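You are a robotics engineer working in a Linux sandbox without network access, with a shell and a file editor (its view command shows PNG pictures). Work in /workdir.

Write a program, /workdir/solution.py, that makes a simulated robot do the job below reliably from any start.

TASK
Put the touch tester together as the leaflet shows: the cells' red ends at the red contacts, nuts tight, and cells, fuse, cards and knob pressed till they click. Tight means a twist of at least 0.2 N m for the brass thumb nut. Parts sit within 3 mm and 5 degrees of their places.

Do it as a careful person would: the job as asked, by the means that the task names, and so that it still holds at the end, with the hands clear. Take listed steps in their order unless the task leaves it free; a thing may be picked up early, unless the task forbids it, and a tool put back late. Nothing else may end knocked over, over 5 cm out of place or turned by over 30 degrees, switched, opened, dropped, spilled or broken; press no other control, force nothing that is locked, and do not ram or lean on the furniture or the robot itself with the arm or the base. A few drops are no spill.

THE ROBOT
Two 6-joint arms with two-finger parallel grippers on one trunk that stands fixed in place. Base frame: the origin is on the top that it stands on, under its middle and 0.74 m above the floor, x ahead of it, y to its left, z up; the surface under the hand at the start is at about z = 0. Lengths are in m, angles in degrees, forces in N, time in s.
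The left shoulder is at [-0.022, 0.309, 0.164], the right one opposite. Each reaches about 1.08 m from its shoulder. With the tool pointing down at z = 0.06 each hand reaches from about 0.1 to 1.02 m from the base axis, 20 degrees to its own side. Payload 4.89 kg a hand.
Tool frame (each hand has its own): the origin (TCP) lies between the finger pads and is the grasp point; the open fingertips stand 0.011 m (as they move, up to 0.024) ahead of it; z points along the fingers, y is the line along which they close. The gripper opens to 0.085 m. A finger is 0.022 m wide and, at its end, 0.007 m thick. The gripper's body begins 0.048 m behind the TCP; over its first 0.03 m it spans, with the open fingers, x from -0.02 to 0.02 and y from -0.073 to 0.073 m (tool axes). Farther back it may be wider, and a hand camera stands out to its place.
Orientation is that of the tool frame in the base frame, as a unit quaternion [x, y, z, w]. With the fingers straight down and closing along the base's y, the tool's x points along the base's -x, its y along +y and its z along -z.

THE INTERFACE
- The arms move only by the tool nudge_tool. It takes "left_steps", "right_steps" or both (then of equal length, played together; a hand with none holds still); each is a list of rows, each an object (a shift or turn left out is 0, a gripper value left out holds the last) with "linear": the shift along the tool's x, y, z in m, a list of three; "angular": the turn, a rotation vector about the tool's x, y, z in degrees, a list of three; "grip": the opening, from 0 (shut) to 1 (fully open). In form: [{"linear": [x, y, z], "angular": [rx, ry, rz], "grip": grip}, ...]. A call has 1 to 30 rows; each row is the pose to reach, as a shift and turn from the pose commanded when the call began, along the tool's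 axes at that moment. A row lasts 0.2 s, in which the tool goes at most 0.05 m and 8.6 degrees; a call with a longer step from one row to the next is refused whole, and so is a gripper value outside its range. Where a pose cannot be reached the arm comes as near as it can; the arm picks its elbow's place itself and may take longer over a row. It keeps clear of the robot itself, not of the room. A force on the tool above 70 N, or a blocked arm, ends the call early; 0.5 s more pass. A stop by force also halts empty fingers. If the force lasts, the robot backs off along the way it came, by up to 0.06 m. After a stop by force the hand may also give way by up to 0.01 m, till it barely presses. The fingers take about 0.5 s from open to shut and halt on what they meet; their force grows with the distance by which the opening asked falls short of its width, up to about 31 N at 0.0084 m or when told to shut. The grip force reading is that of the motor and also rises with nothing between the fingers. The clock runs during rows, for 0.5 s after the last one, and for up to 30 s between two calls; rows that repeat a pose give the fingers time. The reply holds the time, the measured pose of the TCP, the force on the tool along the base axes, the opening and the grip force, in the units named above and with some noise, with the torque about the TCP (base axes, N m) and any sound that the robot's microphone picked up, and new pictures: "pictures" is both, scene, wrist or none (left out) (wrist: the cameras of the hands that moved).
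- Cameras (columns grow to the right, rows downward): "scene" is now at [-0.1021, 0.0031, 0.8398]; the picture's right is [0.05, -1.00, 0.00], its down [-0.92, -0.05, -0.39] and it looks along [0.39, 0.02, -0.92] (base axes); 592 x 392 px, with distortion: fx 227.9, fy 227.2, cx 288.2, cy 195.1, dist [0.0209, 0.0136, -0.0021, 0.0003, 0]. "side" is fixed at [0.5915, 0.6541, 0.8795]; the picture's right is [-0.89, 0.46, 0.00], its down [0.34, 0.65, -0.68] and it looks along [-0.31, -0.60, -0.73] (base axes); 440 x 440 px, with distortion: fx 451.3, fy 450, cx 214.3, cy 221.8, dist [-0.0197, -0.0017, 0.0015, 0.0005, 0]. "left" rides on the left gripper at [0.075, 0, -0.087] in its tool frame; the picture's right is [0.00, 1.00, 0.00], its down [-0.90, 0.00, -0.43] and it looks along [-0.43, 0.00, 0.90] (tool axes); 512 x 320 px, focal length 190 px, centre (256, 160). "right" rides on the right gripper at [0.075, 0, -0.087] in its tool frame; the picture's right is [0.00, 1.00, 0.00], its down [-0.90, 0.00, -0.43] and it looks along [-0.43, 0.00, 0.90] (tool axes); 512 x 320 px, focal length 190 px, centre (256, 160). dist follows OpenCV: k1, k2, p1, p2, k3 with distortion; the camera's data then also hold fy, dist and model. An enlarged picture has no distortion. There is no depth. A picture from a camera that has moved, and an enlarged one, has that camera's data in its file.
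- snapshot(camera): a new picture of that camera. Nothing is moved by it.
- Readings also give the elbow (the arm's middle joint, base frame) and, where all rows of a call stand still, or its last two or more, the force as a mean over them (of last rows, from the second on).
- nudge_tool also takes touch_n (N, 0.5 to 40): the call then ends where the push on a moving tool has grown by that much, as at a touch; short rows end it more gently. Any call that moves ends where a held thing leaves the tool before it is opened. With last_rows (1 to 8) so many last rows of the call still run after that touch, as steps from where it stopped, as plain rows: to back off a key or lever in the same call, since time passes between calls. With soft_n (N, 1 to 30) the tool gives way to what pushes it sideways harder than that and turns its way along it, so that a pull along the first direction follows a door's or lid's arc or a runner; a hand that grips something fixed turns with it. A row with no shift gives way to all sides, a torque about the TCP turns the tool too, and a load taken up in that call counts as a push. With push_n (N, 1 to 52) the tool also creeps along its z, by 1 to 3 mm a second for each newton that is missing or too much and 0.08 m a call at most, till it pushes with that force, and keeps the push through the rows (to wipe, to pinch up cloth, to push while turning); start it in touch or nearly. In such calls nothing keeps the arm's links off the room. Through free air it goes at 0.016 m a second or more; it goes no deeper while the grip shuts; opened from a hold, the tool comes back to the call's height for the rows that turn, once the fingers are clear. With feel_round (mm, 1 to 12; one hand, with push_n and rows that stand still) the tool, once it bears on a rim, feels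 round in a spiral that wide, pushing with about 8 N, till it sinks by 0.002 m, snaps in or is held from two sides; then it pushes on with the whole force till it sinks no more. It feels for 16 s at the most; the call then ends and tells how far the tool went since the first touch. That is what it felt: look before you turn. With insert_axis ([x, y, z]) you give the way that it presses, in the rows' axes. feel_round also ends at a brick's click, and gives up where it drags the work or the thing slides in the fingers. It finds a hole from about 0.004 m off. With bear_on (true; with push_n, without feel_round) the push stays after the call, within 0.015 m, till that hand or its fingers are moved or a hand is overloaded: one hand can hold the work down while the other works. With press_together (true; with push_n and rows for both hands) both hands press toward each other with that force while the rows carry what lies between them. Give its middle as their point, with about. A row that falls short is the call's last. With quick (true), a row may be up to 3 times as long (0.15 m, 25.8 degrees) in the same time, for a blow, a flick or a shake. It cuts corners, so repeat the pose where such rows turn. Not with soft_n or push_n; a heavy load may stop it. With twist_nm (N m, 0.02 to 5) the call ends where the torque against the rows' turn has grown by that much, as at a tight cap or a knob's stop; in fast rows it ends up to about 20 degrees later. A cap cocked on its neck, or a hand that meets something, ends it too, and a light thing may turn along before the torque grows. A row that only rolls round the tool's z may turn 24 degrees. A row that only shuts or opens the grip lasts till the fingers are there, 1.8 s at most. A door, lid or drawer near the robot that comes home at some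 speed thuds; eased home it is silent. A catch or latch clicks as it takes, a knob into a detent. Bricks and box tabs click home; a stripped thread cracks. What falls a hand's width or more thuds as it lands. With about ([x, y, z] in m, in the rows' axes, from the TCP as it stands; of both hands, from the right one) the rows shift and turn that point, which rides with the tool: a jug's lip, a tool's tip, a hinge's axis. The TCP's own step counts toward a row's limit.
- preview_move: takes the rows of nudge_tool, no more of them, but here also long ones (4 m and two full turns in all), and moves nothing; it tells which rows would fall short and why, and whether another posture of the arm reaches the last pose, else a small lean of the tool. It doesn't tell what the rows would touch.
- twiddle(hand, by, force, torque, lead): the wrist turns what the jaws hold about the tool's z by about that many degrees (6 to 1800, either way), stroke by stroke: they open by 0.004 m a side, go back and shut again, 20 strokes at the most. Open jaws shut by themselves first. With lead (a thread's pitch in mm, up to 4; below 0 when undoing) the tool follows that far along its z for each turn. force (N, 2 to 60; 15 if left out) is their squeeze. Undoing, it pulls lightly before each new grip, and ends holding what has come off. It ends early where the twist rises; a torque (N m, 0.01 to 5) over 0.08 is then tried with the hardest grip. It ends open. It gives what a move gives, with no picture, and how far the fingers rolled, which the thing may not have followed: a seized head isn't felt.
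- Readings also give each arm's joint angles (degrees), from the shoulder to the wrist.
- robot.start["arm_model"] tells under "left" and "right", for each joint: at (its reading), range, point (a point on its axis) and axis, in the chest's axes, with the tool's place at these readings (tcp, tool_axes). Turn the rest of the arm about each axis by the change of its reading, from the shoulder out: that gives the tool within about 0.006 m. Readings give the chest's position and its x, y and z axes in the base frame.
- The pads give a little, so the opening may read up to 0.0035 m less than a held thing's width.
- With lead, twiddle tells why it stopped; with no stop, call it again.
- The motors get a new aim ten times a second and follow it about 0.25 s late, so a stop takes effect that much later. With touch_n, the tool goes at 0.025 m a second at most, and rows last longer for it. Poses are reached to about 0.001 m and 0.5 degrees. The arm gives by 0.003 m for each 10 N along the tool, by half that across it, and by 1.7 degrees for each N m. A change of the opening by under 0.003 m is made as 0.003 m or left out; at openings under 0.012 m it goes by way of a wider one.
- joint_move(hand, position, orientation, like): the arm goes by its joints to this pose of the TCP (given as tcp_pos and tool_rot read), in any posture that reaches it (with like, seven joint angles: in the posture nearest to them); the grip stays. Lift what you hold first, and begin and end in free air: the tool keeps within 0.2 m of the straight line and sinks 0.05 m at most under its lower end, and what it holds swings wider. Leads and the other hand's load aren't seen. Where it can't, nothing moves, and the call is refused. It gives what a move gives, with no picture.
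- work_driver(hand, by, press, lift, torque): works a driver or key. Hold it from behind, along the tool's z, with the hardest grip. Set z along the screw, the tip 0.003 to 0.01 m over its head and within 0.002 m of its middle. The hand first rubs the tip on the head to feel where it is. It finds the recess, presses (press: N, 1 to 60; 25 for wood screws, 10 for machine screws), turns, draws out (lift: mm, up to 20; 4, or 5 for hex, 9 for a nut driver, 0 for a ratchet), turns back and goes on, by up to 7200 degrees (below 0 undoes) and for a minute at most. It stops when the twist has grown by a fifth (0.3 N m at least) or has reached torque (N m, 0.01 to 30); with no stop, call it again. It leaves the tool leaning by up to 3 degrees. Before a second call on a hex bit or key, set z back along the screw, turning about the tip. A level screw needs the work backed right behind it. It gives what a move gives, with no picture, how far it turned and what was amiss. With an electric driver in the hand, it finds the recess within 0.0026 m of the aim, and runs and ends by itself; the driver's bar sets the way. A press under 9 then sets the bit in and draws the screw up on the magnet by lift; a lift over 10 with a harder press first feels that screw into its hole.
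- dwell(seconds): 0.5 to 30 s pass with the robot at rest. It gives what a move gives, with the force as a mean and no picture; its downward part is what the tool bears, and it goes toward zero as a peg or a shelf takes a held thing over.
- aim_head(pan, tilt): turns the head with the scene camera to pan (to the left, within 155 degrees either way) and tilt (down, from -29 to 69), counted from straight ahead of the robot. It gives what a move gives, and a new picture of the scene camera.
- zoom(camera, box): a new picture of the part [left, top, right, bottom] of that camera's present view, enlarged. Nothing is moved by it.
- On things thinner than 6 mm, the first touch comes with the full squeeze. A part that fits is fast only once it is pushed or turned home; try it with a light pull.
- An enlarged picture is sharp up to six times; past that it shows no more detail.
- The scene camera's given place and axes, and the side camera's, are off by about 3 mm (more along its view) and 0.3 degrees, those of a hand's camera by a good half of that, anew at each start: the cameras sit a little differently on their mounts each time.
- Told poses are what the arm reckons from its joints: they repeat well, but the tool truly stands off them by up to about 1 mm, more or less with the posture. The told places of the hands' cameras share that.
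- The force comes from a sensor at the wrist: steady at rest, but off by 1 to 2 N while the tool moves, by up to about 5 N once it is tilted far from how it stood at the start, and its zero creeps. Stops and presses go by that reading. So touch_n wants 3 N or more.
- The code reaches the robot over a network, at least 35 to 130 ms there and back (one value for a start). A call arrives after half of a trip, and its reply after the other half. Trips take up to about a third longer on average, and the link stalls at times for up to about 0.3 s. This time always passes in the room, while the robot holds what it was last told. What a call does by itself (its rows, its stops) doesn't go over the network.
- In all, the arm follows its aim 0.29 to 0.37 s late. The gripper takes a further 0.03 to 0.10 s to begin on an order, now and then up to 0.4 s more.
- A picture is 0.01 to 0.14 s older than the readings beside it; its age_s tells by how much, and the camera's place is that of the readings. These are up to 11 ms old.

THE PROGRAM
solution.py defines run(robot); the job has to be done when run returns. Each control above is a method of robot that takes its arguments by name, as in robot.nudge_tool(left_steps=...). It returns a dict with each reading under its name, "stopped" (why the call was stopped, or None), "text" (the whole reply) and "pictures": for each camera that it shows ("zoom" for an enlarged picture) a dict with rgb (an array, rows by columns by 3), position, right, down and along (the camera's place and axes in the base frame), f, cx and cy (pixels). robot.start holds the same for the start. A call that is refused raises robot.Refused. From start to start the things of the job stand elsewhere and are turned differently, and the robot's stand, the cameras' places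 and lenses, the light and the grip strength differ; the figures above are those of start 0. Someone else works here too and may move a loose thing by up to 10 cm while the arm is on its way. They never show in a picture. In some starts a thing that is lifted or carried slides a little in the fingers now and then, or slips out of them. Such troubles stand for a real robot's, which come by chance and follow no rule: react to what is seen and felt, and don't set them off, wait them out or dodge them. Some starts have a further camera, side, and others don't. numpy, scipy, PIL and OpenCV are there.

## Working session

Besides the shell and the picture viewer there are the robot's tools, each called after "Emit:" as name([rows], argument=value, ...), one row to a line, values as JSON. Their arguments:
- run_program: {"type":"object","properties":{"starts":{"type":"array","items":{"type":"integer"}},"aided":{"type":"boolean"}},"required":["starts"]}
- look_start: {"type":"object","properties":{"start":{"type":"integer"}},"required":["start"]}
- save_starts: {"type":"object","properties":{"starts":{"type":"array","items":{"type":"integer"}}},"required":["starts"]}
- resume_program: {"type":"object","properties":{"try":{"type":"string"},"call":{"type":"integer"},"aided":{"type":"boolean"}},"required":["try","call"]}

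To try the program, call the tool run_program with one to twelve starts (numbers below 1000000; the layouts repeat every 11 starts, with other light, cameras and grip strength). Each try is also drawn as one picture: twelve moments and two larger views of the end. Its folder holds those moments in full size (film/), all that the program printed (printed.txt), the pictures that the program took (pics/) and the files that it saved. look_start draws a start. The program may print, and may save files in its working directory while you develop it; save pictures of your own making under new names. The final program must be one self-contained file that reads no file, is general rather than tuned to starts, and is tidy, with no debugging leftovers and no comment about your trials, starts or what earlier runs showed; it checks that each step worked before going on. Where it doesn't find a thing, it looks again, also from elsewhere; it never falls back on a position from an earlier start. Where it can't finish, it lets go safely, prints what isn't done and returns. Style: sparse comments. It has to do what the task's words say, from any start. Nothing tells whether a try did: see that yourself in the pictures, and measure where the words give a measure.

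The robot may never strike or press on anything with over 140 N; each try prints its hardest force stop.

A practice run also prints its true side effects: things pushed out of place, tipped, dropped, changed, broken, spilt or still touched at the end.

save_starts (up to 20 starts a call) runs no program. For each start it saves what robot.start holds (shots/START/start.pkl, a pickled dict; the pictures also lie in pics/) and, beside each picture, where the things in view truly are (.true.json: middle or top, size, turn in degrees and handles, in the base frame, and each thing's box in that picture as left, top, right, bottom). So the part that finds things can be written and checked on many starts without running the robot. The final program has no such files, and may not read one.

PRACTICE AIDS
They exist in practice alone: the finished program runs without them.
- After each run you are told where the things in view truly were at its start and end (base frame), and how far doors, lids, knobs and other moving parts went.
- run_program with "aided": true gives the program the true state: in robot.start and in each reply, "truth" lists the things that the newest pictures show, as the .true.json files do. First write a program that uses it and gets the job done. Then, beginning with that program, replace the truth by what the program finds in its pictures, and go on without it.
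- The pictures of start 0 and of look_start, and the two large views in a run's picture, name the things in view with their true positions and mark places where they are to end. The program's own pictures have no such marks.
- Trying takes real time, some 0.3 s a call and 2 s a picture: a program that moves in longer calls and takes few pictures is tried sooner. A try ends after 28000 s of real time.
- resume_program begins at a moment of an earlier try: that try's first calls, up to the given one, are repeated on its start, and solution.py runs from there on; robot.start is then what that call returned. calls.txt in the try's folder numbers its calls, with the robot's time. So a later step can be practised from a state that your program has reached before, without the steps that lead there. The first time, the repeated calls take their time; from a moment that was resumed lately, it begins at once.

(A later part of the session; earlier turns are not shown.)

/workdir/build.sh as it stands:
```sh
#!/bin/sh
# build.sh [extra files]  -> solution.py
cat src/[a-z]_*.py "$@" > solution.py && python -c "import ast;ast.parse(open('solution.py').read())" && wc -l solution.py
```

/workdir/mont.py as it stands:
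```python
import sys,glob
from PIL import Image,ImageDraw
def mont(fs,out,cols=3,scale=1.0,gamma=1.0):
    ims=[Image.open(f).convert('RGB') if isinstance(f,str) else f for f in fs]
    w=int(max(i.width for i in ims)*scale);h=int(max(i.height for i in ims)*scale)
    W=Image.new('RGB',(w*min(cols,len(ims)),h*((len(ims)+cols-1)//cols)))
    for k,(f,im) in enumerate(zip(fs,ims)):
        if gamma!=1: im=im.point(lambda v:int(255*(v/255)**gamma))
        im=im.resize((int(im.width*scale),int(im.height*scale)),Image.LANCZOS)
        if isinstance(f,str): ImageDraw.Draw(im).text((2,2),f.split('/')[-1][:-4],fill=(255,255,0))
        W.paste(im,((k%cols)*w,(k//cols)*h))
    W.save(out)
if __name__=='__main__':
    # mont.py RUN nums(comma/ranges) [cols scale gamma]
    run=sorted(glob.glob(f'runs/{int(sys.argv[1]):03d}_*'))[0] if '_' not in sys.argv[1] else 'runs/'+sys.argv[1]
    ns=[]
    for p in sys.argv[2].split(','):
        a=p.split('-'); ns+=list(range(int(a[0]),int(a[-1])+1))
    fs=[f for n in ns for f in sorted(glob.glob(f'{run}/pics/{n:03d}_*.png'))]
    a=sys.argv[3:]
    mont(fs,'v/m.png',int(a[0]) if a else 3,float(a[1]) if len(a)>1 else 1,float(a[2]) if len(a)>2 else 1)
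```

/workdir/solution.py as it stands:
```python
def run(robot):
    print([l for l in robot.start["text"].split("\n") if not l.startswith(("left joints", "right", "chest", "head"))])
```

Emit:
resume_program(try="061_start157", call=281)

```text
start 157: the program ran to its end; ended at 404 s after 0 calls; force stops 1, the hardest at 70 N; side effects: touch fuse is still touched; picture: runs/068_start157/film.png
truly, at the start (base frame, m): touch tester chassis middle [0.3, 0.01, 0.026], turned -91.0 degrees; main board middle [0.111, -0.165, 0.018], turned -88.0 degrees; tester cover middle [0.329, 0.267, 0.014], turned -13.0 degrees; cell middle [0.189, -0.377, 0.009], turned 67.0 degrees; cell middle [0.323, -0.445, 0.011], turned -66.0 degrees; fuse middle [0.434, -0.132, 0.003], turned 59.0 degrees; brass thumb nut middle [0.062, 0.19, 0.007], turned 105.0 degrees; brass thumb nut middle [0.22, 0.449, 0.007], turned 23.0 degrees; round knob middle [0.116, 0.317, 0.008], turned 15.0 degrees; red model card middle [0.322, -0.204, 0.026], turned -88.0 degrees; blue model card middle [0.326, -0.3, 0.026], turned -88.0 degrees; yellow model card middle [0.324, -0.268, 0.026], turned -88.0 degrees; white model card middle [0.32, -0.173, 0.026], turned -88.0 degrees; tester leaflet middle [0.574, -0.006, 0.133], turned -89.0 degrees; sealed cragfil carton middle [0.617, -0.435, 0.052], turned -92.0 degrees; sealed cragfil carton middle [0.623, -0.56, 0.052], turned -88.0 degrees
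truly, at the end (base frame, m): touch tester chassis middle [0.3, 0.01, 0.026], turned -91.0 degrees; main board middle [0.329, 0.01, 0.034], turned -92.0 degrees; tester cover middle [0.329, 0.267, 0.014], turned -13.0 degrees; cell middle [0.249, 0.064, 0.021], turned -92.0 degrees; cell middle [0.246, -0.04, 0.021], turned -91.0 degrees; fuse middle [0.248, 0.012, 0.021], turned 88.0 degrees; brass thumb nut middle [0.062, 0.19, 0.007], turned 105.0 degrees; brass thumb nut middle [0.22, 0.449, 0.007], turned 23.0 degrees; round knob middle [0.116, 0.317, 0.008], turned 15.0 degrees; red model card middle [0.322, -0.204, 0.026], turned -88.0 degrees; blue model card middle [0.326, -0.3, 0.026], turned -88.0 degrees; yellow model card middle [0.324, -0.268, 0.026], turned -88.0 degrees; white model card middle [0.32, -0.173, 0.026], turned -88.0 degrees; ribbed board rest middle [0.213, -0.225, 0.007], turned -90.0 degrees; slotted card holder middle [0.323, -0.236, 0.009], turned -88.0 degrees; tester leaflet middle [0.574, -0.006, 0.133], turned -89.0 degrees
['t: 404.4', 'left_tcp_pos: [0.2483, 0.0133, 0.055]', 'left_tool_rot: [0.393, 0.919, 0.0, 0.002]', 'left_ft_force: [0.1, -0.2, 1.2]', 'left_moment: [-0.01, -0.01, 0.04]', 'left_gripper_width: 0.0', 'left_gripper_force: 33.0', 'left_joint angles: [47.8, 8.2, 0.0, 129.0, 137.4, 90.1, 1.5]', 'left_elbow: [0.0961, 0.3701, 0.585]', 'stops so far: 1, the hardest at 70 N', "stopped in row 21 (left hand): the force on the tool changed by as much as was asked; the commanded pose now lies on the row's line, as far along as the tool got"]
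```

Emit:
resume_program(try="061_start157", call=222)

```text
start 157: the program ran to its end; ended at 312 s after 0 calls; force stops 0; side effects: touch cell is still touched; picture: runs/069_start157/film.png
truly, at the start (base frame, m): touch tester chassis middle [0.3, 0.01, 0.026], turned -91.0 degrees; main board middle [0.111, -0.165, 0.018], turned -88.0 degrees; tester cover middle [0.329, 0.267, 0.014], turned -13.0 degrees; cell middle [0.189, -0.377, 0.009], turned 67.0 degrees; cell middle [0.323, -0.445, 0.011], turned -66.0 degrees; fuse middle [0.434, -0.132, 0.003], turned 59.0 degrees; brass thumb nut middle [0.062, 0.19, 0.007], turned 105.0 degrees; brass thumb nut middle [0.22, 0.449, 0.007], turned 23.0 degrees; round knob middle [0.116, 0.317, 0.008], turned 15.0 degrees; red model card middle [0.322, -0.204, 0.026], turned -88.0 degrees; blue model card middle [0.326, -0.3, 0.026], turned -88.0 degrees; yellow model card middle [0.324, -0.268, 0.026], turned -88.0 degrees; white model card middle [0.32, -0.173, 0.026], turned -88.0 degrees; tester leaflet middle [0.574, -0.006, 0.133], turned -89.0 degrees; sealed cragfil carton middle [0.617, -0.435, 0.052], turned -92.0 degrees; sealed cragfil carton middle [0.623, -0.56, 0.052], turned -88.0 degrees
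truly, at the end (base frame, m): touch tester chassis middle [0.3, 0.01, 0.026], turned -91.0 degrees; main board middle [0.329, 0.01, 0.034], turned -92.0 degrees; tester cover middle [0.329, 0.267, 0.014], turned -13.0 degrees; cell middle [0.249, 0.064, 0.021], turned -92.0 degrees; cell middle [0.247, -0.04, 0.021], turned -91.0 degrees; fuse middle [0.434, -0.132, 0.003], turned 59.0 degrees; brass thumb nut middle [0.22, 0.449, 0.007], turned 23.0 degrees; round knob middle [0.116, 0.317, 0.008], turned 15.0 degrees; red model card middle [0.322, -0.204, 0.026], turned -88.0 degrees; white model card middle [0.32, -0.173, 0.026], turned -88.0 degrees; ribbed board rest middle [0.213, -0.225, 0.007], turned -90.0 degrees; slotted card holder middle [0.323, -0.236, 0.009], turned -88.0 degrees; tester leaflet middle [0.574, -0.006, 0.133], turned -89.0 degrees; sealed ampelvo carton middle [0.615, 0.565, 0.051], turned -90.0 degrees; sealed ampelvo carton middle [0.619, 0.44, 0.051], turned -88.0 degrees; sealed ampelvo carton middle [0.611, 0.31, 0.051], turned -91.0 degrees
['t: 312.1', 'left_tcp_pos: [0.3999, 0.5201, 0.3498]', 'left_tool_rot: [0.001, 1.0, 0.0, 0.0]', 'left_ft_force: [-0.1, -0.1, -0.1]', 'left_moment: [0.0, -0.01, 0.03]', 'left_gripper_width: 0.0853', 'left_gripper_force: 0.0', 'left_joint angles: [-38.6, -22.5, 0.0, 107.3, 84.9, 90.0, -38.7]', 'left_elbow: [-0.0619, 0.3131, 0.557]', "stopped in row 8 (right hand): the force on the tool changed by as much as was asked; the commanded pose now lies on the row's line, as far along as the tool got"]
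```

Emit:
resume_program(try="061_start157", call=256)

```text
start 157: the program ran to its end; ended at 366 s after 0 calls; force stops 0; side effects: touch fuse is still touched; picture: runs/070_start157/film.png
truly, at the start (base frame, m): touch tester chassis middle [0.3, 0.01, 0.026], turned -91.0 degrees; main board middle [0.111, -0.165, 0.018], turned -88.0 degrees; tester cover middle [0.329, 0.267, 0.014], turned -13.0 degrees; cell middle [0.189, -0.377, 0.009], turned 67.0 degrees; cell middle [0.323, -0.445, 0.011], turned -66.0 degrees; fuse middle [0.434, -0.132, 0.003], turned 59.0 degrees; brass thumb nut middle [0.062, 0.19, 0.007], turned 105.0 degrees; brass thumb nut middle [0.22, 0.449, 0.007], turned 23.0 degrees; round knob middle [0.116, 0.317, 0.008], turned 15.0 degrees; red model card middle [0.322, -0.204, 0.026], turned -88.0 degrees; blue model card middle [0.326, -0.3, 0.026], turned -88.0 degrees; yellow model card middle [0.324, -0.268, 0.026], turned -88.0 degrees; white model card middle [0.32, -0.173, 0.026], turned -88.0 degrees; tester leaflet middle [0.574, -0.006, 0.133], turned -89.0 degrees; sealed cragfil carton middle [0.617, -0.435, 0.052], turned -92.0 degrees; sealed cragfil carton middle [0.623, -0.56, 0.052], turned -88.0 degrees
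truly, at the end (base frame, m): touch tester chassis middle [0.3, 0.01, 0.026], turned -91.0 degrees; main board middle [0.329, 0.01, 0.034], turned -92.0 degrees; tester cover middle [0.329, 0.267, 0.014], turned -13.0 degrees; cell middle [0.249, 0.064, 0.021], turned -92.0 degrees; cell middle [0.246, -0.04, 0.021], turned -91.0 degrees; fuse middle [0.37, -0.117, 0.12], turned -49.0 degrees; brass thumb nut middle [0.062, 0.19, 0.007], turned 105.0 degrees; brass thumb nut middle [0.22, 0.449, 0.007], turned 23.0 degrees; round knob middle [0.116, 0.317, 0.008], turned 15.0 degrees; red model card middle [0.322, -0.204, 0.026], turned -88.0 degrees; white model card middle [0.32, -0.173, 0.026], turned -88.0 degrees; slotted card holder middle [0.323, -0.236, 0.009], turned -88.0 degrees; tester leaflet middle [0.574, -0.006, 0.133], turned -89.0 degrees; ribbed board rest middle [0.213, -0.225, 0.007], turned -90.0 degrees; sealed cragfil carton middle [0.621, -0.305, 0.052], turned -89.0 degrees; cell rest middle [0.362, -0.388, 0.007], turned -81.0 degrees
['every row is in reach']
```

Emit:
resume_program(try="061_start157", call=273)

```text
start 157: the program ran to its end; ended at 390 s after 0 calls; force stops 1, the hardest at 70 N; side effects: touch case is still touched; picture: runs/071_start157/film.png
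truly, at the start (base frame, m): touch tester chassis middle [0.3, 0.01, 0.026], turned -91.0 degrees; main board middle [0.111, -0.165, 0.018], turned -88.0 degrees; tester cover middle [0.329, 0.267, 0.014], turned -13.0 degrees; cell middle [0.189, -0.377, 0.009], turned 67.0 degrees; cell middle [0.323, -0.445, 0.011], turned -66.0 degrees; fuse middle [0.434, -0.132, 0.003], turned 59.0 degrees; brass thumb nut middle [0.062, 0.19, 0.007], turned 105.0 degrees; brass thumb nut middle [0.22, 0.449, 0.007], turned 23.0 degrees; round knob middle [0.116, 0.317, 0.008], turned 15.0 degrees; red model card middle [0.322, -0.204, 0.026], turned -88.0 degrees; blue model card middle [0.326, -0.3, 0.026], turned -88.0 degrees; yellow model card middle [0.324, -0.268, 0.026], turned -88.0 degrees; white model card middle [0.32, -0.173, 0.026], turned -88.0 degrees; tester leaflet middle [0.574, -0.006, 0.133], turned -89.0 degrees; sealed cragfil carton middle [0.617, -0.435, 0.052], turned -92.0 degrees; sealed cragfil carton middle [0.623, -0.56, 0.052], turned -88.0 degrees
truly, at the end (base frame, m): touch tester chassis middle [0.3, 0.01, 0.026], turned -91.0 degrees; main board middle [0.329, 0.01, 0.034], turned -92.0 degrees; tester cover middle [0.329, 0.267, 0.014], turned -13.0 degrees; cell middle [0.249, 0.064, 0.021], turned -92.0 degrees; cell middle [0.246, -0.04, 0.021], turned -91.0 degrees; fuse middle [0.248, 0.012, 0.021], turned 88.0 degrees; brass thumb nut middle [0.062, 0.19, 0.007], turned 105.0 degrees; brass thumb nut middle [0.22, 0.449, 0.007], turned 23.0 degrees; round knob middle [0.116, 0.317, 0.008], turned 15.0 degrees; red model card middle [0.322, -0.204, 0.026], turned -88.0 degrees; blue model card middle [0.326, -0.3, 0.026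], turned -88.0 degrees; yellow model card middle [0.324, -0.268, 0.026], turned -88.0 degrees; white model card middle [0.32, -0.173, 0.026], turned -88.0 degrees; ribbed board rest middle [0.213, -0.225, 0.007], turned -90.0 degrees; slotted card holder middle [0.323, -0.236, 0.009], turned -88.0 degrees; tester leaflet middle [0.574, -0.006, 0.133], turned -89.0 degrees
['t: 390.4', 'left_tcp_pos: [0.248, 0.0112, 0.0495]', 'left_tool_rot: [0.014, 1.0, 0.002, 0.01]', 'left_ft_force: [-0.1, -0.5, 4.8]', 'left_mean force: [-0.33, 0.58, 3.98]', 'left_moment: [0.0, 0.08, 0.03]', 'left_gripper_width: 0.0187', 'left_gripper_force: 0.0', 'left_joint angles: [48.5, 9.2, 0.0, 129.2, 139.0, 91.0, 46.9]', 'left_elbow: [0.1001, 0.3641, 0.584]', 'stops so far: 1, the hardest at 70 N', 'stopped in row 1 (left hand): the force on the tool passed its limit at 70 N (the readings are from after the stop); the commanded pose is now the measured one']
```

```bash
cd /workdir && ./build.sh >/dev/null; sed -n '/^class Grip/,/^class Planner/p' solution.py
```

```text
class Grip:
    """The tool's pose in a part's frame. The pads close along `closing` round `centre`, reach `depth` past it
    along `inward`, and are tilted about the closing line; a positive tilt has the camera on the upper side.
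    `give` is how much narrower the part may become by turning between them."""

    def __init__(self, closing, inward, centre, depth, width, cost, tilt, give=0.0):
        level = frame(inward, np.cross(closing, inward))
        pad = PAD @ rot(EY * tilt).T
        pad[:, 2] += depth - pad[:, 2].max()
        section = pad[np.abs(pad[:, 2]) < 0.6, 0]
        pad[:, 0] -= (section.min() + section.max()) / 2
        R = level @ rot(EY * tilt)
        self.T = at(*(centre + level @ pad[0] - R[:, 2] * tip(width)), R)
        self.centre, self.width, self.cost = centre * MM, width, cost + max(0.1 * tilt, -0.4 * tilt)
        self.least, self.sound = max(0.4 * (width - give), width - give - 4), True

    def holds(self, arm):
        return self.least < arm.width < self.width + 2

    def askew(self, width):
        """What is left of the grip once the part has shifted in it; it will only do for laying it down."""
        grip = copy.copy(self)
        grip.least, grip.width, grip.sound = 0.5, max(width, self.width), False
        return grip


def grips(*specs, tilts=TILTS):
    return [Grip(closing * k, inward, np.array(centre, float), depth, width, cost, tilt)
            for closing, inwards, centre, depth, width, cost in specs
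            for inward in inwards for k in (1, -1) for tilt in tilts]


def makeshifts(thing):
    """Grips from above, all round a thing as it lies, that will do for taking it elsewhere."""
    shape, R = thing.kind.shape, thing.T[:3, :3]
    ends = shape.points[shape.ends.T] - shape.middle
    points = np.linspace(*ends, 16).reshape(-1, 3) @ R.T / MM
    frames = [rot(EZ * (heading(R[:, np.argmin(np.abs(R[2]))]) + yaw)) for yaw in np.arange(0, 180, 7.5)]
    for offset in (0, 2, -2, 4, -4, 8, -8, 14, -14, 22, -22):
        slices = [[p[np.abs(p[:, 0] - offset) < half] for half in (7, 11)] for p in points @ frames]
        widths = np.array([np.ptp(p[:, 1]) if len(p) and p[:, 0].min() < offset < p[:, 0].max() else 99 for p, _ in slices])
        settled = widths
        for k in (1, -1) * 8:
            settled = np.where(np.roll(widths, k) < widths + 0.05, np.minimum(settled, np.roll(settled, k)), settled)
        for axes, (p, wider), width, give in zip(R.T @ frames, slices, widths, widths - settled):
            # Between slanting sides the thing would be squeezed out.
            if width < 78 and max(wider[:, 1].max() - p[:, 1].max(), p[:, 1].min() - wider[:, 1].min()) < 1.1:
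                sides = [p[np.abs(p[:, 1] - y) < 0.7] for y in (p[:, 1].min(), p[:, 1].max())]
                level, top = min(side[:, 2].mean() for side in sides), min(side[:, 2].max() for side in sides)
                deep = level - np.clip(level - points[:, 2].min() - 0.3, 0.7, 3)
                for bottom, k, tilt in itertools.product((deep, top - 4.5) if top > deep + 5.5 else (deep,), (1, -1), (0, 20, -20, 38)):
                    depth = np.clip(level - bottom, 0.7, 3)
                    centre = shape.middle / MM + axes @ (offset, np.mean([side[:, 1].mean() for side in sides]), bottom + depth)
                    cost = 20 + 15 * (bottom > deep) + abs(offset) + 3 * give
                    yield Grip(k * axes[:, 1], -axes[:, 2], centre, depth, width, cost, tilt, give)


def fingertips(thing):
    """Places for the shut fingers just over the top of a thing as it lies."""
    R = thing.T[:3, :3]
    points = thing.kind.shape.points @ R.T / MM
    crown = points[points[:, 2] > points[:, 2].max() - 1]
    top = (crown.min(0) + crown.max(0)) / 2 * (1, 1, 0) + EZ * (points[:, 2].max() + 2)
    for yaw, shift, tilt in itertools.product(range(0, 360, 30), [EZ * 0, *ring(0, 0, 4, 0, 4), EX * 7, EX * -7], (0, 20, -20)):
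        axes = rot(EZ * (heading(R[:, np.argmin(np.abs(R[2]))]) + yaw))
        yield Grip(R.T @ axes[:, 1], -R[2], R.T @ (top + axes @ shift), 0, 0, 2 * np.linalg.norm(shift), tilt)


class Fitting:
    """How a kind of part is held and put in; lengths are given in millimetres.

    turns: leave it as it is. lying: how it is laid down. aslant: attitudes from which it topples to lie so.
    giving, taking: grips for passing it from hand to hand.
    hover, entry, inside: heights above its seat at which it is clear of the tester, meets its mouth, and is surely in.
    snug: height above which it may still stand on a rim inside.
    asides: shifts of the hand that show the seat. top: where it is pressed. push: the force that leads it in."""

    def __init__(self, grips, turns, lying, hover, entry, inside, top=None, giving=(), taking=(),
                 asides=((-30, 32), (-30, -32)), push=10.0, aslant=(), snug=None):
        self.grips, self.turns, self.lying, self.giving, self.taking = grips, turns, lying, giving, taking
        self.hover, self.entry, self.inside, self.top = hover * MM, entry * MM, inside * MM, top and top * MM
        self.asides, self.push, self.aslant, self.snug = asides, push, aslant, (snug or inside) * MM


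ASLANT = [rot(EY * 28) @ R for R in (EDGEWAYS, HEADLONG, np.eye(3))]
FITTINGS = {
    "board": Fitting(grips((EY, [-EZ], (6, 0, 8), 4.5, 38.1, 0), (EY, [-EZ], (-22, 0, 8), 4.5, 38.1, 25),
                           (EX, [-EZ], (6, 0, 8), 3.5, 9.1, 15)),
                     turns(EZ, [0]), at(), 52, 7, 3.5, asides=((0, 25), (0, -25))),
    "cell": Fitting(grips((EY, [-EZ], (0, 0, 0), 6, 18, 0), (EY, [-EZ], (0, 0, 0), 3.5, 18, 10),
                          (EY, [-EZ], (16, 0, 0), 5, 18, 20), (EY, [-EZ], (-16, 0, 0), 5, 18, 20),
                          (EY, [-EZ], (25, 0, 0), 4, 18, 35), (EY, [-EZ], (-25, 0, 0), 4, 18, 35),
                          (EY, [-EZ], (0, 0, 0), 1.8, 18, 45), (EX, [-EZ], (0, 0, 0), 5, 65, 10)),
                    turns(EX, range(0, 360, 15)), at(z=9), 55, 15, 7.5, top=9, aslant=[rot(EY * 62), rot(EY * -62)]),
    "fuse": Fitting(grips((EY, [EX, -EX], (0, 0, 13.7), 2, 19, 0), (EY, [-EZ, EZ], (0, 0, 13.7), 4, 19, 0),
                          (EX, [-EZ, EZ], (0, 0, 13.7), 2, 4.6, 0), (EX, [EY, -EY], (0, 0, 14.5), 3, 4.6, 5),
                          (EZ, [EX, -EX], (0, 0, 9.9), 2.6, 19.85, 15)),
                    turns(EZ, (0, 180)), at(z=2.3, R=SIDEWAYS), 57, 8, 7, top=19.85, push=14, aslant=ASLANT,
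                    giving=grips((EY, [EX, -EX], (0, 0, 2), 2.1, 19, 0), tilts=[0])
                    + grips((EY, [EZ], (0, 0, 10), 3, 19, 0), (EY, [EZ], (0, 0, 2), 2.2, 15, 20)),
                    taking=grips((EX, [-EZ], (0, 0, 17), 2.6, 4.6, 0), tilts=[0])),
    "cover": Fitting(grips((EY, [-EZ], (0, -30, 22.5), 17, 11.6, 0), (EX, [-EZ], (0, -30, 18), 12.5, 64, 40)),
                     turns(EZ, [0]), at(), 64, 16, 6, asides=((0, 100), (0, -100), (-110, 0))),
    "nut": Fitting(grips((EY, [-EZ], (0, 0, 9.5), 5.5, 25.4, 0)), turns(EZ, range(0, 360, 15)), at(), 30, 12.5, 8.5,
                   giving=grips((EY, [EZ], (0, 0, 7.5), 2.5, 25.4, 0))
                   + grips((EY, [EX], (0, 0, -2), 4, 25.4, 0), tilts=[0]),
                   taking=grips((EX, [-EZ], (0, 0, 10.5), 3, 25.4, 0), tilts=[0])),
    "card": Fitting(grips((EX, [-EZ], (0, 0, 34), 6, 8.1, 0), (EX, [EY, -EY, EZ], (0, 0, 35), 4, 8.1, 20),
                          (EY, [-EZ, EZ], (0, 0, 34), 6, 30, 20), (EY, [EX, -EX], (0, 0, 34), 3, 30, 20)),
                    turns(EZ, (0, 180)), at(z=4.05, R=SIDEWAYS), 55, 19, 9, top=42, push=14, aslant=ASLANT, snug=5.5,
                    giving=grips((EY, [EX, -EX], (0, 0, 22), 3, 30, 0), (EY, [EX, -EX], (0, 0, 10), 3, 30, 10), tilts=[0]),
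                    taking=grips((EX, [-EZ], (0, 0, 38), 3, 8.1, 0), tilts=[0])),
    "knob": Fitting(grips((EY, [-EZ], (0, 0, 9), 5, 21.7, 0)), turns(EZ, range(0, 360, 20)), at(), 35, 11, 9, top=16, push=14,
                    giving=grips((EY, [EZ], (0, 0, 4), 2.7, 21.7, 0))
                    + grips((EY, [EX], (0, 0, -4.5), 4, 21.7, 0), tilts=[0]),
                    taking=grips((EX, [-EZ], (0, 0, 12), 3, 21.7, 0), tilts=[0]))}


def fitting(thing):
    return FITTINGS[thing.kind.name.split()[-1]]


def pad_points(width):
    """Points on the fingers' ends, in the tool frame."""
    rim = [(x, 0) for x in (0, 3.3, 6.5)] + [(8.2, 0.35), (9.7, 1.3), (10.65, 2.8)] + [(11, z) for z in range(5, 36, 5)]
    points = [(x, y, z) for x, z in rim for y in (0, 3.3, 6.6)]
    points += [(x, y, z) for x in (0, 3.5, 7) for y, z in ((11.55, 6.4), (13.55, 11.4), (13.55, 18), (13.55, 25))]
    points = np.array(points) * (1, 1, -1) + (0, width / 2, tip(width))
    return np.vstack([points * (i, j, 1) for i in (-1, 1) for j in (-1, 1)]) * MM


class Reach:
    """A way down to a part's pose with a grip: how awkward it is, the tool's pose there, and the opening."""

    def __init__(self, cost, T, opening, part):
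        self.cost, self.T, self.opening, self.part = cost, T, opening, part


def covered(points, T, opening):
    """The share of some points that lie in the way of the fingers."""
    x, y, z = (apply(inv(T), points) / MM).T
    return np.mean((np.abs(x) < 11.5) & (np.abs(np.abs(y) - opening / 2 - 6.5) < 7.5) & (z < tip(opening) + 0.5))


def lean(T):
    return np.degrees(np.arccos(np.clip(-T[..., 2, 2], -1, 1)))


def reach(arm, thing, grip, places, rise, aboard=False):
    """The best way in which an arm can hold a thing by a grip at one of some poses, and go up by `rise`."""
    places = np.array(places)
    tools = places @ grip.T
    columns = np.repeat(tools[:, None], 5, axis=1)
    columns[:, :, :3, 3] += arm.upward(tools)[:, None] * np.array([0, 0.005, 0.012, 0.025, rise])[:, None]
    joints = arm.chain.solve(columns).reshape(-1, 5, 6)
    spare = np.minimum(joints - LOWEST, HIGHEST - joints).min((1, 2))
    costs = lean(tools) * (1 if aboard else 0.4) + 60 * np.abs(tools[:, 2, 1]) + 0.03 * np.abs(joints[:, 0, 5])
    costs += 1.2 * np.maximum(0, 10 - spare) + 80 * max(0.0, math.dist(tools[0, :2, 3], arm.chain.base[:2]) - 0.62)
    good = (spare > 2) & (lean(tools) < 66) & (np.abs(tools[:, 2, 1]) < 0.55)
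    best = None
    for k, play in itertools.product(np.argsort(np.where(good, costs, 1e9))[:good.sum()], (7, 4, 2.5)):
        cost, opening = costs[k] + 3 * (7 - play), min(grip.width + 2 * play, 85)
        if best and cost > best.cost - 1:
            continue
        pads = np.vstack([apply(T, pad_points(opening)) for T in columns[k, :3]] + [apply(tools[k], pad_points(grip.width))])
        tight = arm.room.distance(pads + EZ * 2 * MM, (thing, Room.RESTS, Room.TABLE)).min()
        if tight < 0.7 * MM or pads[:, 2].min() < -0.5 * MM or \
                Thing(thing.kind, places[k]).distance(pads[:len(pads) // 4]).min() < 0.5 * MM:
            continue
        own = arm.own_gaps(joints[k], opening, None, arm.other.at_home).min()
        links = arm.room_gaps(joints[k], opening, skip=(thing, Room.RESTS), pads=False).min()
        tight = min(tight, links - 1 * MM)
        if tight > 0.7 * MM and own > 0:
            sunk = 0.0 if aboard else max(0.0, -arm.room.from_rests(pads).min())
            cost += 12 * np.maximum(0, 1 - np.array([tight / 0.004, own / 0.015, links / 0.012])).sum()
            cost += 20 * (sunk > 0) + 6 * sunk / MM + sum(200 * covered(bump, tools[k], opening) for bump in thing.bumps)
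            if not best or cost < best.cost:
                best = Reach(cost, tools[k], opening, places[k])
    return best


class Plan:
    """One arm takes a thing and puts it at its seat, lays it down elsewhere, passes it on with the grip `meeting`,
    or slides it under its fingertips to the pose `slide`."""

    def __init__(self, arm, grip, take, put=None, staging=False, meeting=None, slide=None, cost=0.0):
        self.arm, self.grip, self.take, self.put = arm, grip, take, put
        self.staging, self.meeting, self.slide = staging, meeting, slide
        self.cost = cost + grip.cost + take.cost + (put.cost if put else 0)


class Planner:
```

```bash
cd /workdir && grep -n "^CHASSIS\|^def chassis\|FUSE\b\|^FUSE" solution.py; sed -n '/^def finger_shape/,/^def /p;/^def pad_points/,/^def /p;/^def tip/,/^def /p' solution.py; sed -n '/def rows/,/def play/p' solution.py; ls runs/071_start157/film
```

```text
356:def chassis_walls():
365:def chassis_shape():
421:FUSE_BODY = rounded(-2.3, 2.3, -9.5, 9.5, 7.65, 19.85, 1)
425:CHASSIS = chassis_shape()
429:FUSE = Shape(fuse_blades(), smooth=[FUSE_BODY])
585:    Kind("fuse", FUSE, [(ORANGE, [(0, 0, 13.7)], (45, 420))],
2194:FUSE_SEAT, NUT_SEATS = at(0, -52, 10), [at(x, y, DECK) for x, y in STUDS]
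def tip(width):
    """How far the fingertips stand ahead of the TCP at an opening, in millimetres."""
    return math.sqrt(57.4 ** 2 - (width / 2 - 5.5) ** 2) - 32.7


def finger_shape(width):
def finger_shape(width):
    outline = [(11, 37.4), (11, 4.5), (9.68, 1.32), (6.5, 0)]
    pieces = [[(k * x, y, -z) for k in (-1, 1) for y in span for x, z in outline] for span in ((0, 1.56), (1.56, 6.6))]
    pieces.append([(x, y, -z) for x in (-7, 7) for y, z in ((6.6, 6.4), (11.55, 6.4), (13.55, 11.4), (13.55, 30), (6.6, 30))])
    return Shape([(np.array(p) + (0, width / 2, tip(width))) * (1, k, 1) for p in pieces for k in (-1, 1)])


def gripper_shape(width):
def pad_points(width):
    """Points on the fingers' ends, in the tool frame."""
    rim = [(x, 0) for x in (0, 3.3, 6.5)] + [(8.2, 0.35), (9.7, 1.3), (10.65, 2.8)] + [(11, z) for z in range(5, 36, 5)]
    points = [(x, y, z) for x, z in rim for y in (0, 3.3, 6.6)]
    points += [(x, y, z) for x in (0, 3.5, 7) for y, z in ((11.55, 6.4), (13.55, 11.4), (13.55, 18), (13.55, 25))]
    points = np.array(points) * (1, 1, -1) + (0, width / 2, tip(width))
    return np.vstack([points * (i, j, 1) for i in (-1, 1) for j in (-1, 1)]) * MM


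class Reach:
    """A way down to a part's pose with a grip: how awkward it is, the tool's pose there, and the opening."""

    def __init__(self, cost, T, opening, part):
        self.cost, self.T, self.opening, self.part = cost, T, opening, part


def covered(points, T, opening):
    def rows(self, poses, widths=()):
        rows, last = [], np.zeros(3)
        for step in (inv(self.aim) @ T for T in poses):
            turn = rotvec(step[:3, :3])
            last = min(turn, turn - 360 * unit(turn + 1e-12), key=lambda v: np.linalg.norm(v - last))
            rows.append(dict(linear=step[:3, 3].tolist(), angular=last.tolist()))
        for row, width in zip(rows, widths):
            row["grip"] = float(np.clip(width / 85.0, 0, 1))
        return rows

    def play(self, poses, widths=(), **options):
00_366s.png
01_366s.png
02_366s.png
03_386s.png
04_386s.png
05_386s.png
06_386s.png
07_386s.png
08_386s.png
09_390s.png
10_390s.png
11_390s.png
```

```bash
cd /workdir && sed -n 345,432p solution.py
```

```text
    """A socket: four walls round a slot with a chamfered mouth."""
    walls = []
    for k in (-1, 1):
        for axis in (0, 1):
            outline = [(slot[axis], z0), (half[axis], z0), (half[axis], z2), (mouth[axis], z2), (slot[axis], z1)]
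            span = mouth[1] if axis == 0 else half[0]
            wall = wedge(outline, (-span, span)) * (k, 1, 1)
            walls.append(wall[:, [axis, 1 - axis, 2]] + (x, y, 0))
    return walls


def chassis_walls():
    return [box(-105, 105, -90, -87, 0, 36), box(-105, 105, 87, 90, 0, 36),
            box(-105, -102, -90, 90, 0, 36), box(102, 105, -90, 90, 0, 36)]


def studs():
    return [lathe(x, y, [(3.05, 36.3), (3.05, 49.3), (1.85, 51.3)], 16) for x, y in STUDS]


def chassis_shape():
    solids = chassis_walls() + funnel(0, -52, (5, 12), (1.1, 8), (2.25, 9.15), 8, 16.5, 17.9)
    smooth = studs()
    for k in (-1, 1):
        solids.append(lathe(88 * k, -20, [(4.85, 8), (4.85, 36.3)], 6))
        solids += [lathe(68 * k, y, [(3.95, 8), (3.95, 16)], 6) for y in (12, 48)]
        smooth.append(lathe(68 * k, 48, [(1.2, 16), (1.2, 21), (0.7, 23)], 8))
    for x, y in CELL_BAYS:
        solids.append(box(x - 32.8, x + 32.8, y - 6.8, y + 6.8, 8, 12))
        contact = wedge([(32.8, 8), (36.2, 8), (36.2, 27), (34.5, 27), (32.8, 24)], (-8, 8))
        clip = wedge([(9.5, 8), (12.55, 8), (12.55, 23.75), (10.65, 23.75), (9.5, 22.5)], (20, 30))[:, [1, 0, 2]]
        solids += [contact * (k, 1, 1) + (x, y, 0) for k in (-1, 1)]
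        solids += [clip * (k, j, 1) + (x, y, 0) for k in (-1, 1) for j in (-1, 1)]
    return Shape(solids, smooth=smooth, hiding=[box(-105, 105, -90, 90, 0, 8)])


def board_shape():
    solids = [box(-75, 75, -25, 25, 0, 1.7)]
    marks = [ring(68 * k, 18, 2.27, 1.7) for k in (-1, 1)]
    marks += [rect(-58, 50, y - 0.4, y + 0.4, 1.7) for y in (-22.27, -20.54, 20.54, 22.27)]
    for x in SLOTS:
        solids += funnel(x, 0, (4.55, 19.05), (1.1, 15.4), (2.34, 16.55), 1.7, 10.5, 11.7)
    smooth = [rounded(53, 67, -7, 7, 0.7, 13.6, 0.8), lathe(60, 0, [(2.95, 13.6), (2.95, 34.2), (1.9, 35.8)], 16)]
    return Shape(solids, marks, smooth)


def cover_pieces():
    marks = [ring(x, y, 3.37, 3.1) for x, y in STUDS] + [ring(*SHAFT, 4.5, 3.1), rect(-62, 46, 49.1, 77, 3.1)]
    for x in SLOTS:
        marks += [rect(x - 1.8, x + 1.8, 13.9, 46.1, 3.1), rect(x - 9.2, x + 9.2, 51.9, 74.2, 3.1)]
    handle = [rounded(-31.8, 31.8, -35.8, -24.2, 17, 28, 3)]
    handle += [rounded(x - 4, x + 4, -36, -24, 0, 18, 1.5) for x in (-28, 28)]
    return [box(-105, 105, -90, 90, 0, 3.1)], marks, handle


def cell_piece(start, end):
    return lathe(0, 0, [(9.03, start), (9.03, end)], 32)[:, [2, 0, 1]]


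def fuse_blades():
    blade = np.vstack([rect(-t, t, -w, w, z) for t, w, z in ((0.4, 2.8, 7.7), (0.4, 2.8, 1.1), (0.12, 2.35, 0))])
    return [blade + (0, y, 0) for y in (-4.73, 4.73)]


def card_blade(foot):
    return box(-0.85, 0.85, -15, 15, foot, 26.5)


def pin_end(r, foot, shoulder, top):
    return Shape(smooth=[lathe(0, 0, [(r, foot), (r, shoulder), (1.88, top)], 16)], marks=[ring(0, 0, 1.88, top, 16)])


def knurl(r, z):
    return ring(0, 0, 1, z, 48) * np.array([(r, r, 1), (r - 0.63, r - 0.63, 1)] * 24)


FUSE_BODY = rounded(-2.3, 2.3, -9.5, 9.5, 7.65, 19.85, 1)
CARD_HEAD = rounded(-4.05, 4.05, -15, 15, 26, 42, 1.9)
NUT_DISC = lathe(0, 0, [(12.4, 5), (12.4, 13.2), (11.7, 14)], 24, 7.5)
KNOB_BODY = lathe(0, 0, [(10.87, 0), (10.87, 14.5), (9.4, 16)], 32)
CHASSIS = chassis_shape()
BOARD = board_shape()
COVER = Shape(*cover_pieces())
CELL = Shape([cell_piece(-32.5, 20.9), cell_piece(20.9, 31.7)])
FUSE = Shape(fuse_blades(), smooth=[FUSE_BODY])
CARD_TAG, CARD_CONTACTS = rect(-1.82, 1.82, -11, 11, 42.05), rect(-12.9, 12.9, 1.1, 7, 0.87)[:, [2, 0, 1]]
CARD = Shape([card_blade(0)], [CARD_TAG, CARD_CONTACTS, CARD_CONTACTS * (-1, -1, 1)], [CARD_HEAD])
STANDING_CARD = Shape([card_blade(14)], [CARD_TAG], [CARD_HEAD])
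```

```bash
cd /workdir && ls runs/061_start157/pics | tr '\n' ' ' | cut -c1-1500; cat pic.py
```

```text
000_left.json 000_left.png 000_right.json 000_right.png 000_scene.json 000_scene.png 000_side.json 000_side.png 010_zoom.json 010_zoom.png 011_zoom.json 011_zoom.png 015_zoom.json 015_zoom.png 016_zoom.json 016_zoom.png 019_zoom.json 019_zoom.png 024_zoom.json 024_zoom.png 025_zoom.json 025_zoom.png 029_zoom.json 029_zoom.png 030_zoom.json 030_zoom.png 033_zoom.json 033_zoom.png 039_zoom.json 039_zoom.png 040_zoom.json 040_zoom.png 041_zoom.json 041_zoom.png 042_zoom.json 042_zoom.png 045_zoom.json 045_zoom.png 046_zoom.json 046_zoom.png 047_zoom.json 047_zoom.png 048_zoom.json 048_zoom.png 053_zoom.json 053_zoom.png 054_zoom.json 054_zoom.png 055_zoom.json 055_zoom.png 056_zoom.json 056_zoom.png 059_zoom.json 059_zoom.png 060_zoom.json 060_zoom.png 062_zoom.json 062_zoom.png 063_zoom.json 063_zoom.png 070_zoom.json 070_zoom.png 071_zoom.json 071_zoom.png 072_zoom.json 072_zoom.png 073_zoom.json 073_zoom.png 076_zoom.json 076_zoom.png 077_zoom.json 077_zoom.png 078_zoom.json 078_zoom.png 079_zoom.json 079_zoom.png 084_zoom.json 084_zoom.png 085_zoom.json 085_zoom.png 086_zoom.json 086_zoom.png 087_zoom.json 087_zoom.png 091_zoom.json 091_zoom.png 092_zoom.json 092_zoom.png 093_zoom.json 093_zoom.png 094_zoom.json 094_zoom.png 101_zoom.json 101_zoom.png 104_zoom.json 104_zoom.png 111_zoom.json 111_zoom.png 114_zoom.json 114_zoom.png 119_zoom.json 119_zoom.png 128_zoom.json 128_zoom.png 129_zoom.json 129_zoom.png 130_zoom.json 130_zoom.png 131_zoom.json 131_zoom.png 134_zoom.js
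# pic.py RUN from to [cols scale gamma] : montage of the zoom pictures taken between two call numbers
import sys,glob
from mont import mont
run=glob.glob('/workdir/runs/'+sys.argv[1])[0]
calls=[l.split() for l in open(run+'/calls.txt')]
z=[int(c[0]) for c in calls if c[-1]=='zoom']
p=sorted(glob.glob(run+'/pics/*zoom.png'),key=lambda f:int(f.split('/')[-1].split('_')[0]))
fs=[(a,f) for a,f in zip(z,p) if int(sys.argv[2])<=a<=int(sys.argv[3])]
print([a for a,_ in fs]); a=sys.argv[4:]
mont([f for _,f in fs],'/workdir/v/m.png',int(a[0]) if a else 3,float(a[1]) if len(a)>1 else 0.8,float(a[2]) if len(a)>2 else 0.8)
```

```bash
cd /workdir && cat exp/off.py; sed -n '/^class Thing/,/^class /p' solution.py; sed -n '/    def distance(self, points, skip/,/    def /p' solution.py; sed -n '/    def put(self/,/    def /p' solution.py; cat exp/q15.py
```

```text
import pickle,glob,sys,json,os,time
import numpy as np, cv2
src=''.join(open(f).read() for f in sorted(glob.glob('/workdir/src/[a-z]_*.py')))
exec(compile(src,'src','exec'))
def loadsurvey(d):
    log,truth=pickle.load(open(d+'/survey.pkl','rb'))
    views=[]
    for e in log:
        t=e['told']
        v=View(dict(rgb=e['rgb'],f=e['f'],cx=e['c'][0],cy=e['c'][1],position=t[:3,3],right=t[:3,0],down=t[:3,1],along=t[:3,2]))
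        v.T=e['T']; v.tool=e['tool']; v.hand=e['hand']; v.poses=e['poses']; v.width=e['width']
        v.screens=[(gripper_shape(v.width),v.tool)]
        views.append(v)
    if len(views)>12:
        out=[]
        for k in range(0,len(views),4):
            a,b,c,d=views[k:k+4]
            rgb=np.vstack([np.hstack([a.rgb,b.rgb]),np.hstack([c.rgb,d.rgb])[80:]]); t=a.told
            v=View(dict(rgb=rgb,f=a.f,cx=a.centre[0],cy=a.centre[1],position=t[:3,3],right=t[:3,0],down=t[:3,1],along=t[:3,2]))
            for n in 'T tool hand poses width screens'.split(): setattr(v,n,getattr(a,n))
            out.append(v)
        views=out
    return views
def truth(s):
    sys.path.insert(0,'/workdir')
    from truths import things
    out=[]
    for k in (s%11,s%11+11):
        if k<20:
            for t in things(k):
                if not any(t['name']==o['name'] and np.allclose(t['centre'],o['centre'],atol=0.01) for o in out): out.append(t)
    return out
RUNS=sorted(d for d in glob.glob('/workdir/runs/0[01]*_start*') if os.path.exists(d+'/survey.pkl') and '008' not in d)
def startof(d): return int(d.split('start')[-1])
CH={'left':Chain([0.06,0.42,0.164]),'right':Chain([0.06,-0.42,0.164])}
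def prep(views):
    mats={h:mat_colour([v for v in views if v.hand==h] or views) for h in CH}
    for v in views:
        caps={h:CH[h].links(CH[h].solve(v.poses[h]))[0][0] for h in CH}
        v.bars=np.vstack([STAND]+[c[:7] if h==v.hand else c for h,c in caps.items()])
        paint(v,mats[v.hand])
    return views
TN={'cover':'tester cover','chassis':'touch tester chassis','board':'main board','cell':'cell','nut':'brass thumb nut','knob':'round knob','fuse':'fuse'}
def truthof(tr,name): return [t for t in tr if t['name']==TN.get(name,name.replace(' card',' model card'))]
PAL={GREY:(70,70,70),MAT:(0,110,110),RED:(255,0,0),ORANGE:(255,130,0),YELLOW:(255,255,0),GREEN:(0,255,0),BLUE:(0,0,255),PURPLE:(200,0,255),WHITE:(255,255,255)}
def labimg(v):
    im=np.zeros_like(v.rgb)
    for k,c in PAL.items(): im[v.labels==k]=c
    return im
def undump(e):
    t=e['told']
    v=View(dict(rgb=e['rgb'],f=e['f'],cx=e['c'][0],cy=e['c'][1],position=t[:3,3],right=t[:3,0],down=t[:3,1],along=t[:3,2]))
    v.T=e['T']; v.tool=e['tool']; v.bars=e['bars']; v.labels=e['labels']
    v.screens=[(Shape(hiding=[c*1000 for c in cs]),T) for cs,T in e['screens']]
    return v
def overlay(v,items,gain=1.3):
    im=np.clip(v.rgb*gain,0,255).astype(np.uint8).copy()
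    for shape,T in items:
        _,_,p,_=edge_samples(v,shape,T,3.0)
        for x,y in v.project(apply(T,p)): im[min(int(y),im.shape[0]-1),min(int(x),im.shape[1]-1)]=(255,0,255)
    return im
def show(ims,cols=3,scale=1.0,out='v/m.png'):
    from PIL import Image
    sys.path.insert(0,'/workdir')
    from mont import mont
    mont([Image.fromarray(i) for i in ims],out,cols,scale)
class FakeArm(Arm):
    def __init__(self,name,room):
        self.name,self.room,self.chain=name,room,CH[name]; self.load=None; self.width=85; room.feet.append(self.chain.base)
        self.T=pose(np.array([0.4,-0.52,0.35])*self.chain.flip,DOWN); self.aim=self.T.copy(); self.home=self.T.copy(); self.at_home=self.body()
def fakeworld(d):
    D=pickle.load(open(d+'/look.pkl','rb')); room=Room()
    room.mat,room.wall,room.cartons,room.leaflet=D['room']; room.bare=room.measure(room.mat)
    room.things=[Thing(KINDS[n],T) for n,T0,T,_ in D['close']]
    arms=[FakeArm(n,room) for n in ('left','right')]; arms[0].other,arms[1].other=arms[::-1]
    return room,arms
LOOKS=sorted(glob.glob('/workdir/runs/01[12]_start*'),key=lambda d:startof(d)%11)
def stateworld(path):
    st=pickle.load(open('/workdir/runs/'+path,'rb')); room=Room()
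    room.mat,room.wall,room.cartons,room.leaflet=st['room']; room.chart([])
    for n,T,seat in st['things']:
        t=Thing(KINDS[n],T); t.seat=seat; room.add(t)
    arms=[FakeArm(n,room) for n in ('left','right')]; arms[0].other,arms[1].other=arms[::-1]
    for a,d in zip(arms,st['arms']): vars(a).update(d); a.T=a.aim.copy()
    return room,arms
def why(arm,goal,n=8):
    for q in itertools.islice(arm.ways(arm.aim,goal),n):
        if not within_limits(q,1.5).all(): bad=~within_limits(q,1.5); print('limits',np.flatnonzero(bad)[[0,-1]],len(q),q[bad][0].round()); continue
        if np.abs(np.diff(q,axis=0)).max()>12: print('jump'); continue
        r,o=arm.room_gaps(q,arm.width,arm.load),arm.own_gaps(q,arm.width,arm.load)
        print('room',(r[[0,r.argmin(),-1]]*1000).round(),r.argmin(),'own',(o[[0,o.argmin(),-1]]*1000).round(),o.argmin(),len(q))
def zooms(run):
    run='/workdir/runs/'+run
    calls=[l.split() for l in open(run+'/calls.txt')]
    z=[int(c[0]) for c in calls if c[-1]=='zoom']
    p=sorted(glob.glob(run+'/pics/*zoom.png'),key=lambda f:int(f.split('/')[-1].split('_')[0]))
    return dict(zip(z,p))
def shot(f):
    j=json.load(open(f[:-3]+'json')); j['rgb']=cv2.imread(f)[:,:,::-1].copy(); return j
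class Replay:
    def __init__(s,run,calls): z=zooms(run); s.shots=[shot(z[c]) for c in calls]
    def zoom(s,**k): return {'pictures':{'zoom':s.shots.pop(0)}}
def replayed(arm,run,calls,width):
    arm.robot=Replay(run,calls); arm.width=width; arm.T=arm.aim=View(arm.robot.shots[0]).told@inv(arm.mount)
    return arm.picture(*[(0,0,1,1)]*len(calls))
def unpack(x,z):
    if isinstance(x,list): return [unpack(y,z) for y in x]
    if isinstance(x,dict):
        if 'view' in x:
            shots=[shot(z[c]) for c in x['view']]; t=[s['rgb'] for s in shots]
            v=View({**shots[0],'rgb':np.vstack([np.hstack(t[:2]),np.hstack(t[2:])]) if len(t)==4 else t[0]})
            v.T,v.tool,v.bars,v.width,v.arm=x['T'],x['tool'],x['bars'],x['width'],x['arm']; scr=[tuple(s) for s in unpack(x['screens'],z)]
            v.screens=[s for s in scr if s[0] in (CARTONS,LEAFLET_SCREEN)]+scr[:1]; paint(v,x['mat']); v.screens=scr
            return v
        if 'shape' in x: t=x['shape']; return None if t is None else eval(t) if isinstance(t,str) else eval(t[0])(t[1])
        if 'kind' in x: return KINDS[x['kind']]
        if 'thing' in x: t=Thing(KINDS[x['thing']],x['T']); t.seat=x['seat']; return t
        return {k:unpack(y,z) for k,y in x.items()}
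    return x
def events(run): return pickle.load(open('/workdir/runs/'+run+'/events.pkl','rb'))
def args(run,e): return unpack(e['a'],zooms(run))
def ps(T): return '%s %s' % ((T[:3, 3] * 1000).round(1), rotvec(T[:3, :3]).round(1))
class Thing:
    """A part at a pose. `doubts` counts the vain tries to grip it, and is below zero if it has gone astray.
    `misses` counts those that met nothing; `bumps` are the fingers' ends where they met something beside it.
    It is `caught` once it has clicked or taken its thread, and `balky` if it has to come out of its seat again."""

    def __init__(self, kind, T):
        self.kind, self.T = kind, T
        self.seat, self.caught, self.balky = None, False, False
        self.doubts, self.misses, self.bumps = 0, 0, []

    def bounds(self, spare):
        return self.middle + np.vstack([np.eye(3), -np.eye(3)]) * (0.75 * self.kind.reach + spare)

    @property
    def middle(self):
        return apply(self.T, self.kind.shape.middle)

    def distance(self, points):
        gaps = np.linalg.norm(points - self.middle, axis=1) - self.kind.reach
        near = gaps < 0.08
        if near.any():
            gaps[near] = np.maximum(gaps[near], self.kind.shape.distance(apply(inv(self.T), points[near])))
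        return gaps


class Room:
    def distance(self, points, skip=()):
        x, y, z = points.T
        gaps = [y - self.wall, self.cartons + 0.2 - x, np.maximum(self.cartons - self.margin - x, z - 0.108)]
        gaps += [np.maximum(np.hypot(x - a, y - b) - COLLAR, np.abs(z - 0.057) - 0.022) for a, b, _ in self.feet]
        if self.TABLE not in skip:
            gaps.append(z)
        if self.leaflet is None:
            gaps.append(np.maximum(0.38 - x, z - 0.27))
        else:
            gaps.append(LEAFLET.distance(apply(inv(self.leaflet), points)) - 0.002)
        if self.RESTS not in skip:
            gaps.append(self.from_rests(points))
        low, high = points.min(0) - 0.05, points.max(0) + 0.05
        near = [t for t in self.things if np.all(np.abs(t.middle - np.clip(t.middle, low, high)) < t.kind.reach)]
        return np.min(gaps + [thing.distance(points) for thing in near if thing not in skip], axis=0)

    def from_rests(self, points):
    def put(self, arm, grip):
        if (arm, grip) not in self.puts:
            places = shifted(self.seat, EZ * self.how.inside / 2) @ self.how.turns
            places = places[lean(places @ grip.T) < 32]
            self.puts[arm, grip] = len(places) and reach(arm, self.thing, grip, places, self.how.hover, True)
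        return self.puts[arm, grip]

    def take(self, arm, grip, T, turned=True):
# routes with a load, with and without the allowance for sag
exec(open('/workdir/exp/off.py').read())
s0=pickle.load(open('/workdir/shots/0/start.pkl','rb'))
for n in CH: CH[n]=Chain(np.add(s0['arm_model'][n]['point'][0],s0['chest position']))
runs={}
for d in sorted(glob.glob('/workdir/runs/04[25]_start*')):
    if os.path.exists(d+'/s12.st'): runs[startof(d)%11]=d.split('/')[-1]
for L,run in sorted(runs.items()):
  for step in map(int,sys.argv[1:]):
    name,seat=STEPS[step]; out=[]
    for new in (0,1):
        room,arms=stateworld(f'{run}/s{max(step,0)}.st'); ch=[t for t in room.things if t.kind.name=='chassis'][0]
        for a in arms: a.T=a.aim=a.home.copy()
        t=[t for t in room.things if t.kind.name==name and t.seat is None][0]; how=fitting(t)
        t.kind.sag=0.2*t.kind.reach*new
        if name=='cover': how.hover=0.064 if new else 0.034
        p=Planner(arms,t,ch.T@seat,collections.Counter()).best()
        if not p or p.staging or p.meeting or p.slide is not None: out.append('indirect'); continue
        arm=p.arm; room.remove(t); arm.load=(t,inv(p.grip.T)); arm.width=p.grip.width
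        arm.T=arm.aim=shifted(p.take.T,arm.upward(p.take.T)*RISE); level=frame(-EZ,p.put.T[:3,0]); r=[]; t0=time.time()
        for aside in (*how.asides,(0,0)):
            spot=shifted(p.put.T,EZ*how.hover+level[:,:2]@aside*MM); path=next(arm.route(spot),None)
            r.append('X' if path is None else '%d/%d'%(np.linalg.norm(np.diff(path[:,:3,3],axis=0),axis=1).sum()*1000,path[:,2,3].max()*1000))
            if path is not None: arm.T=arm.aim=spot
        out.append(f'{arm.name[0]} c{p.cost:.0f} lean {lean(p.put.T):.0f} '+' '.join(r)+' %.1fs'%(time.time()-t0))
    print(L,name,' | '.join(out),flush=True)
```

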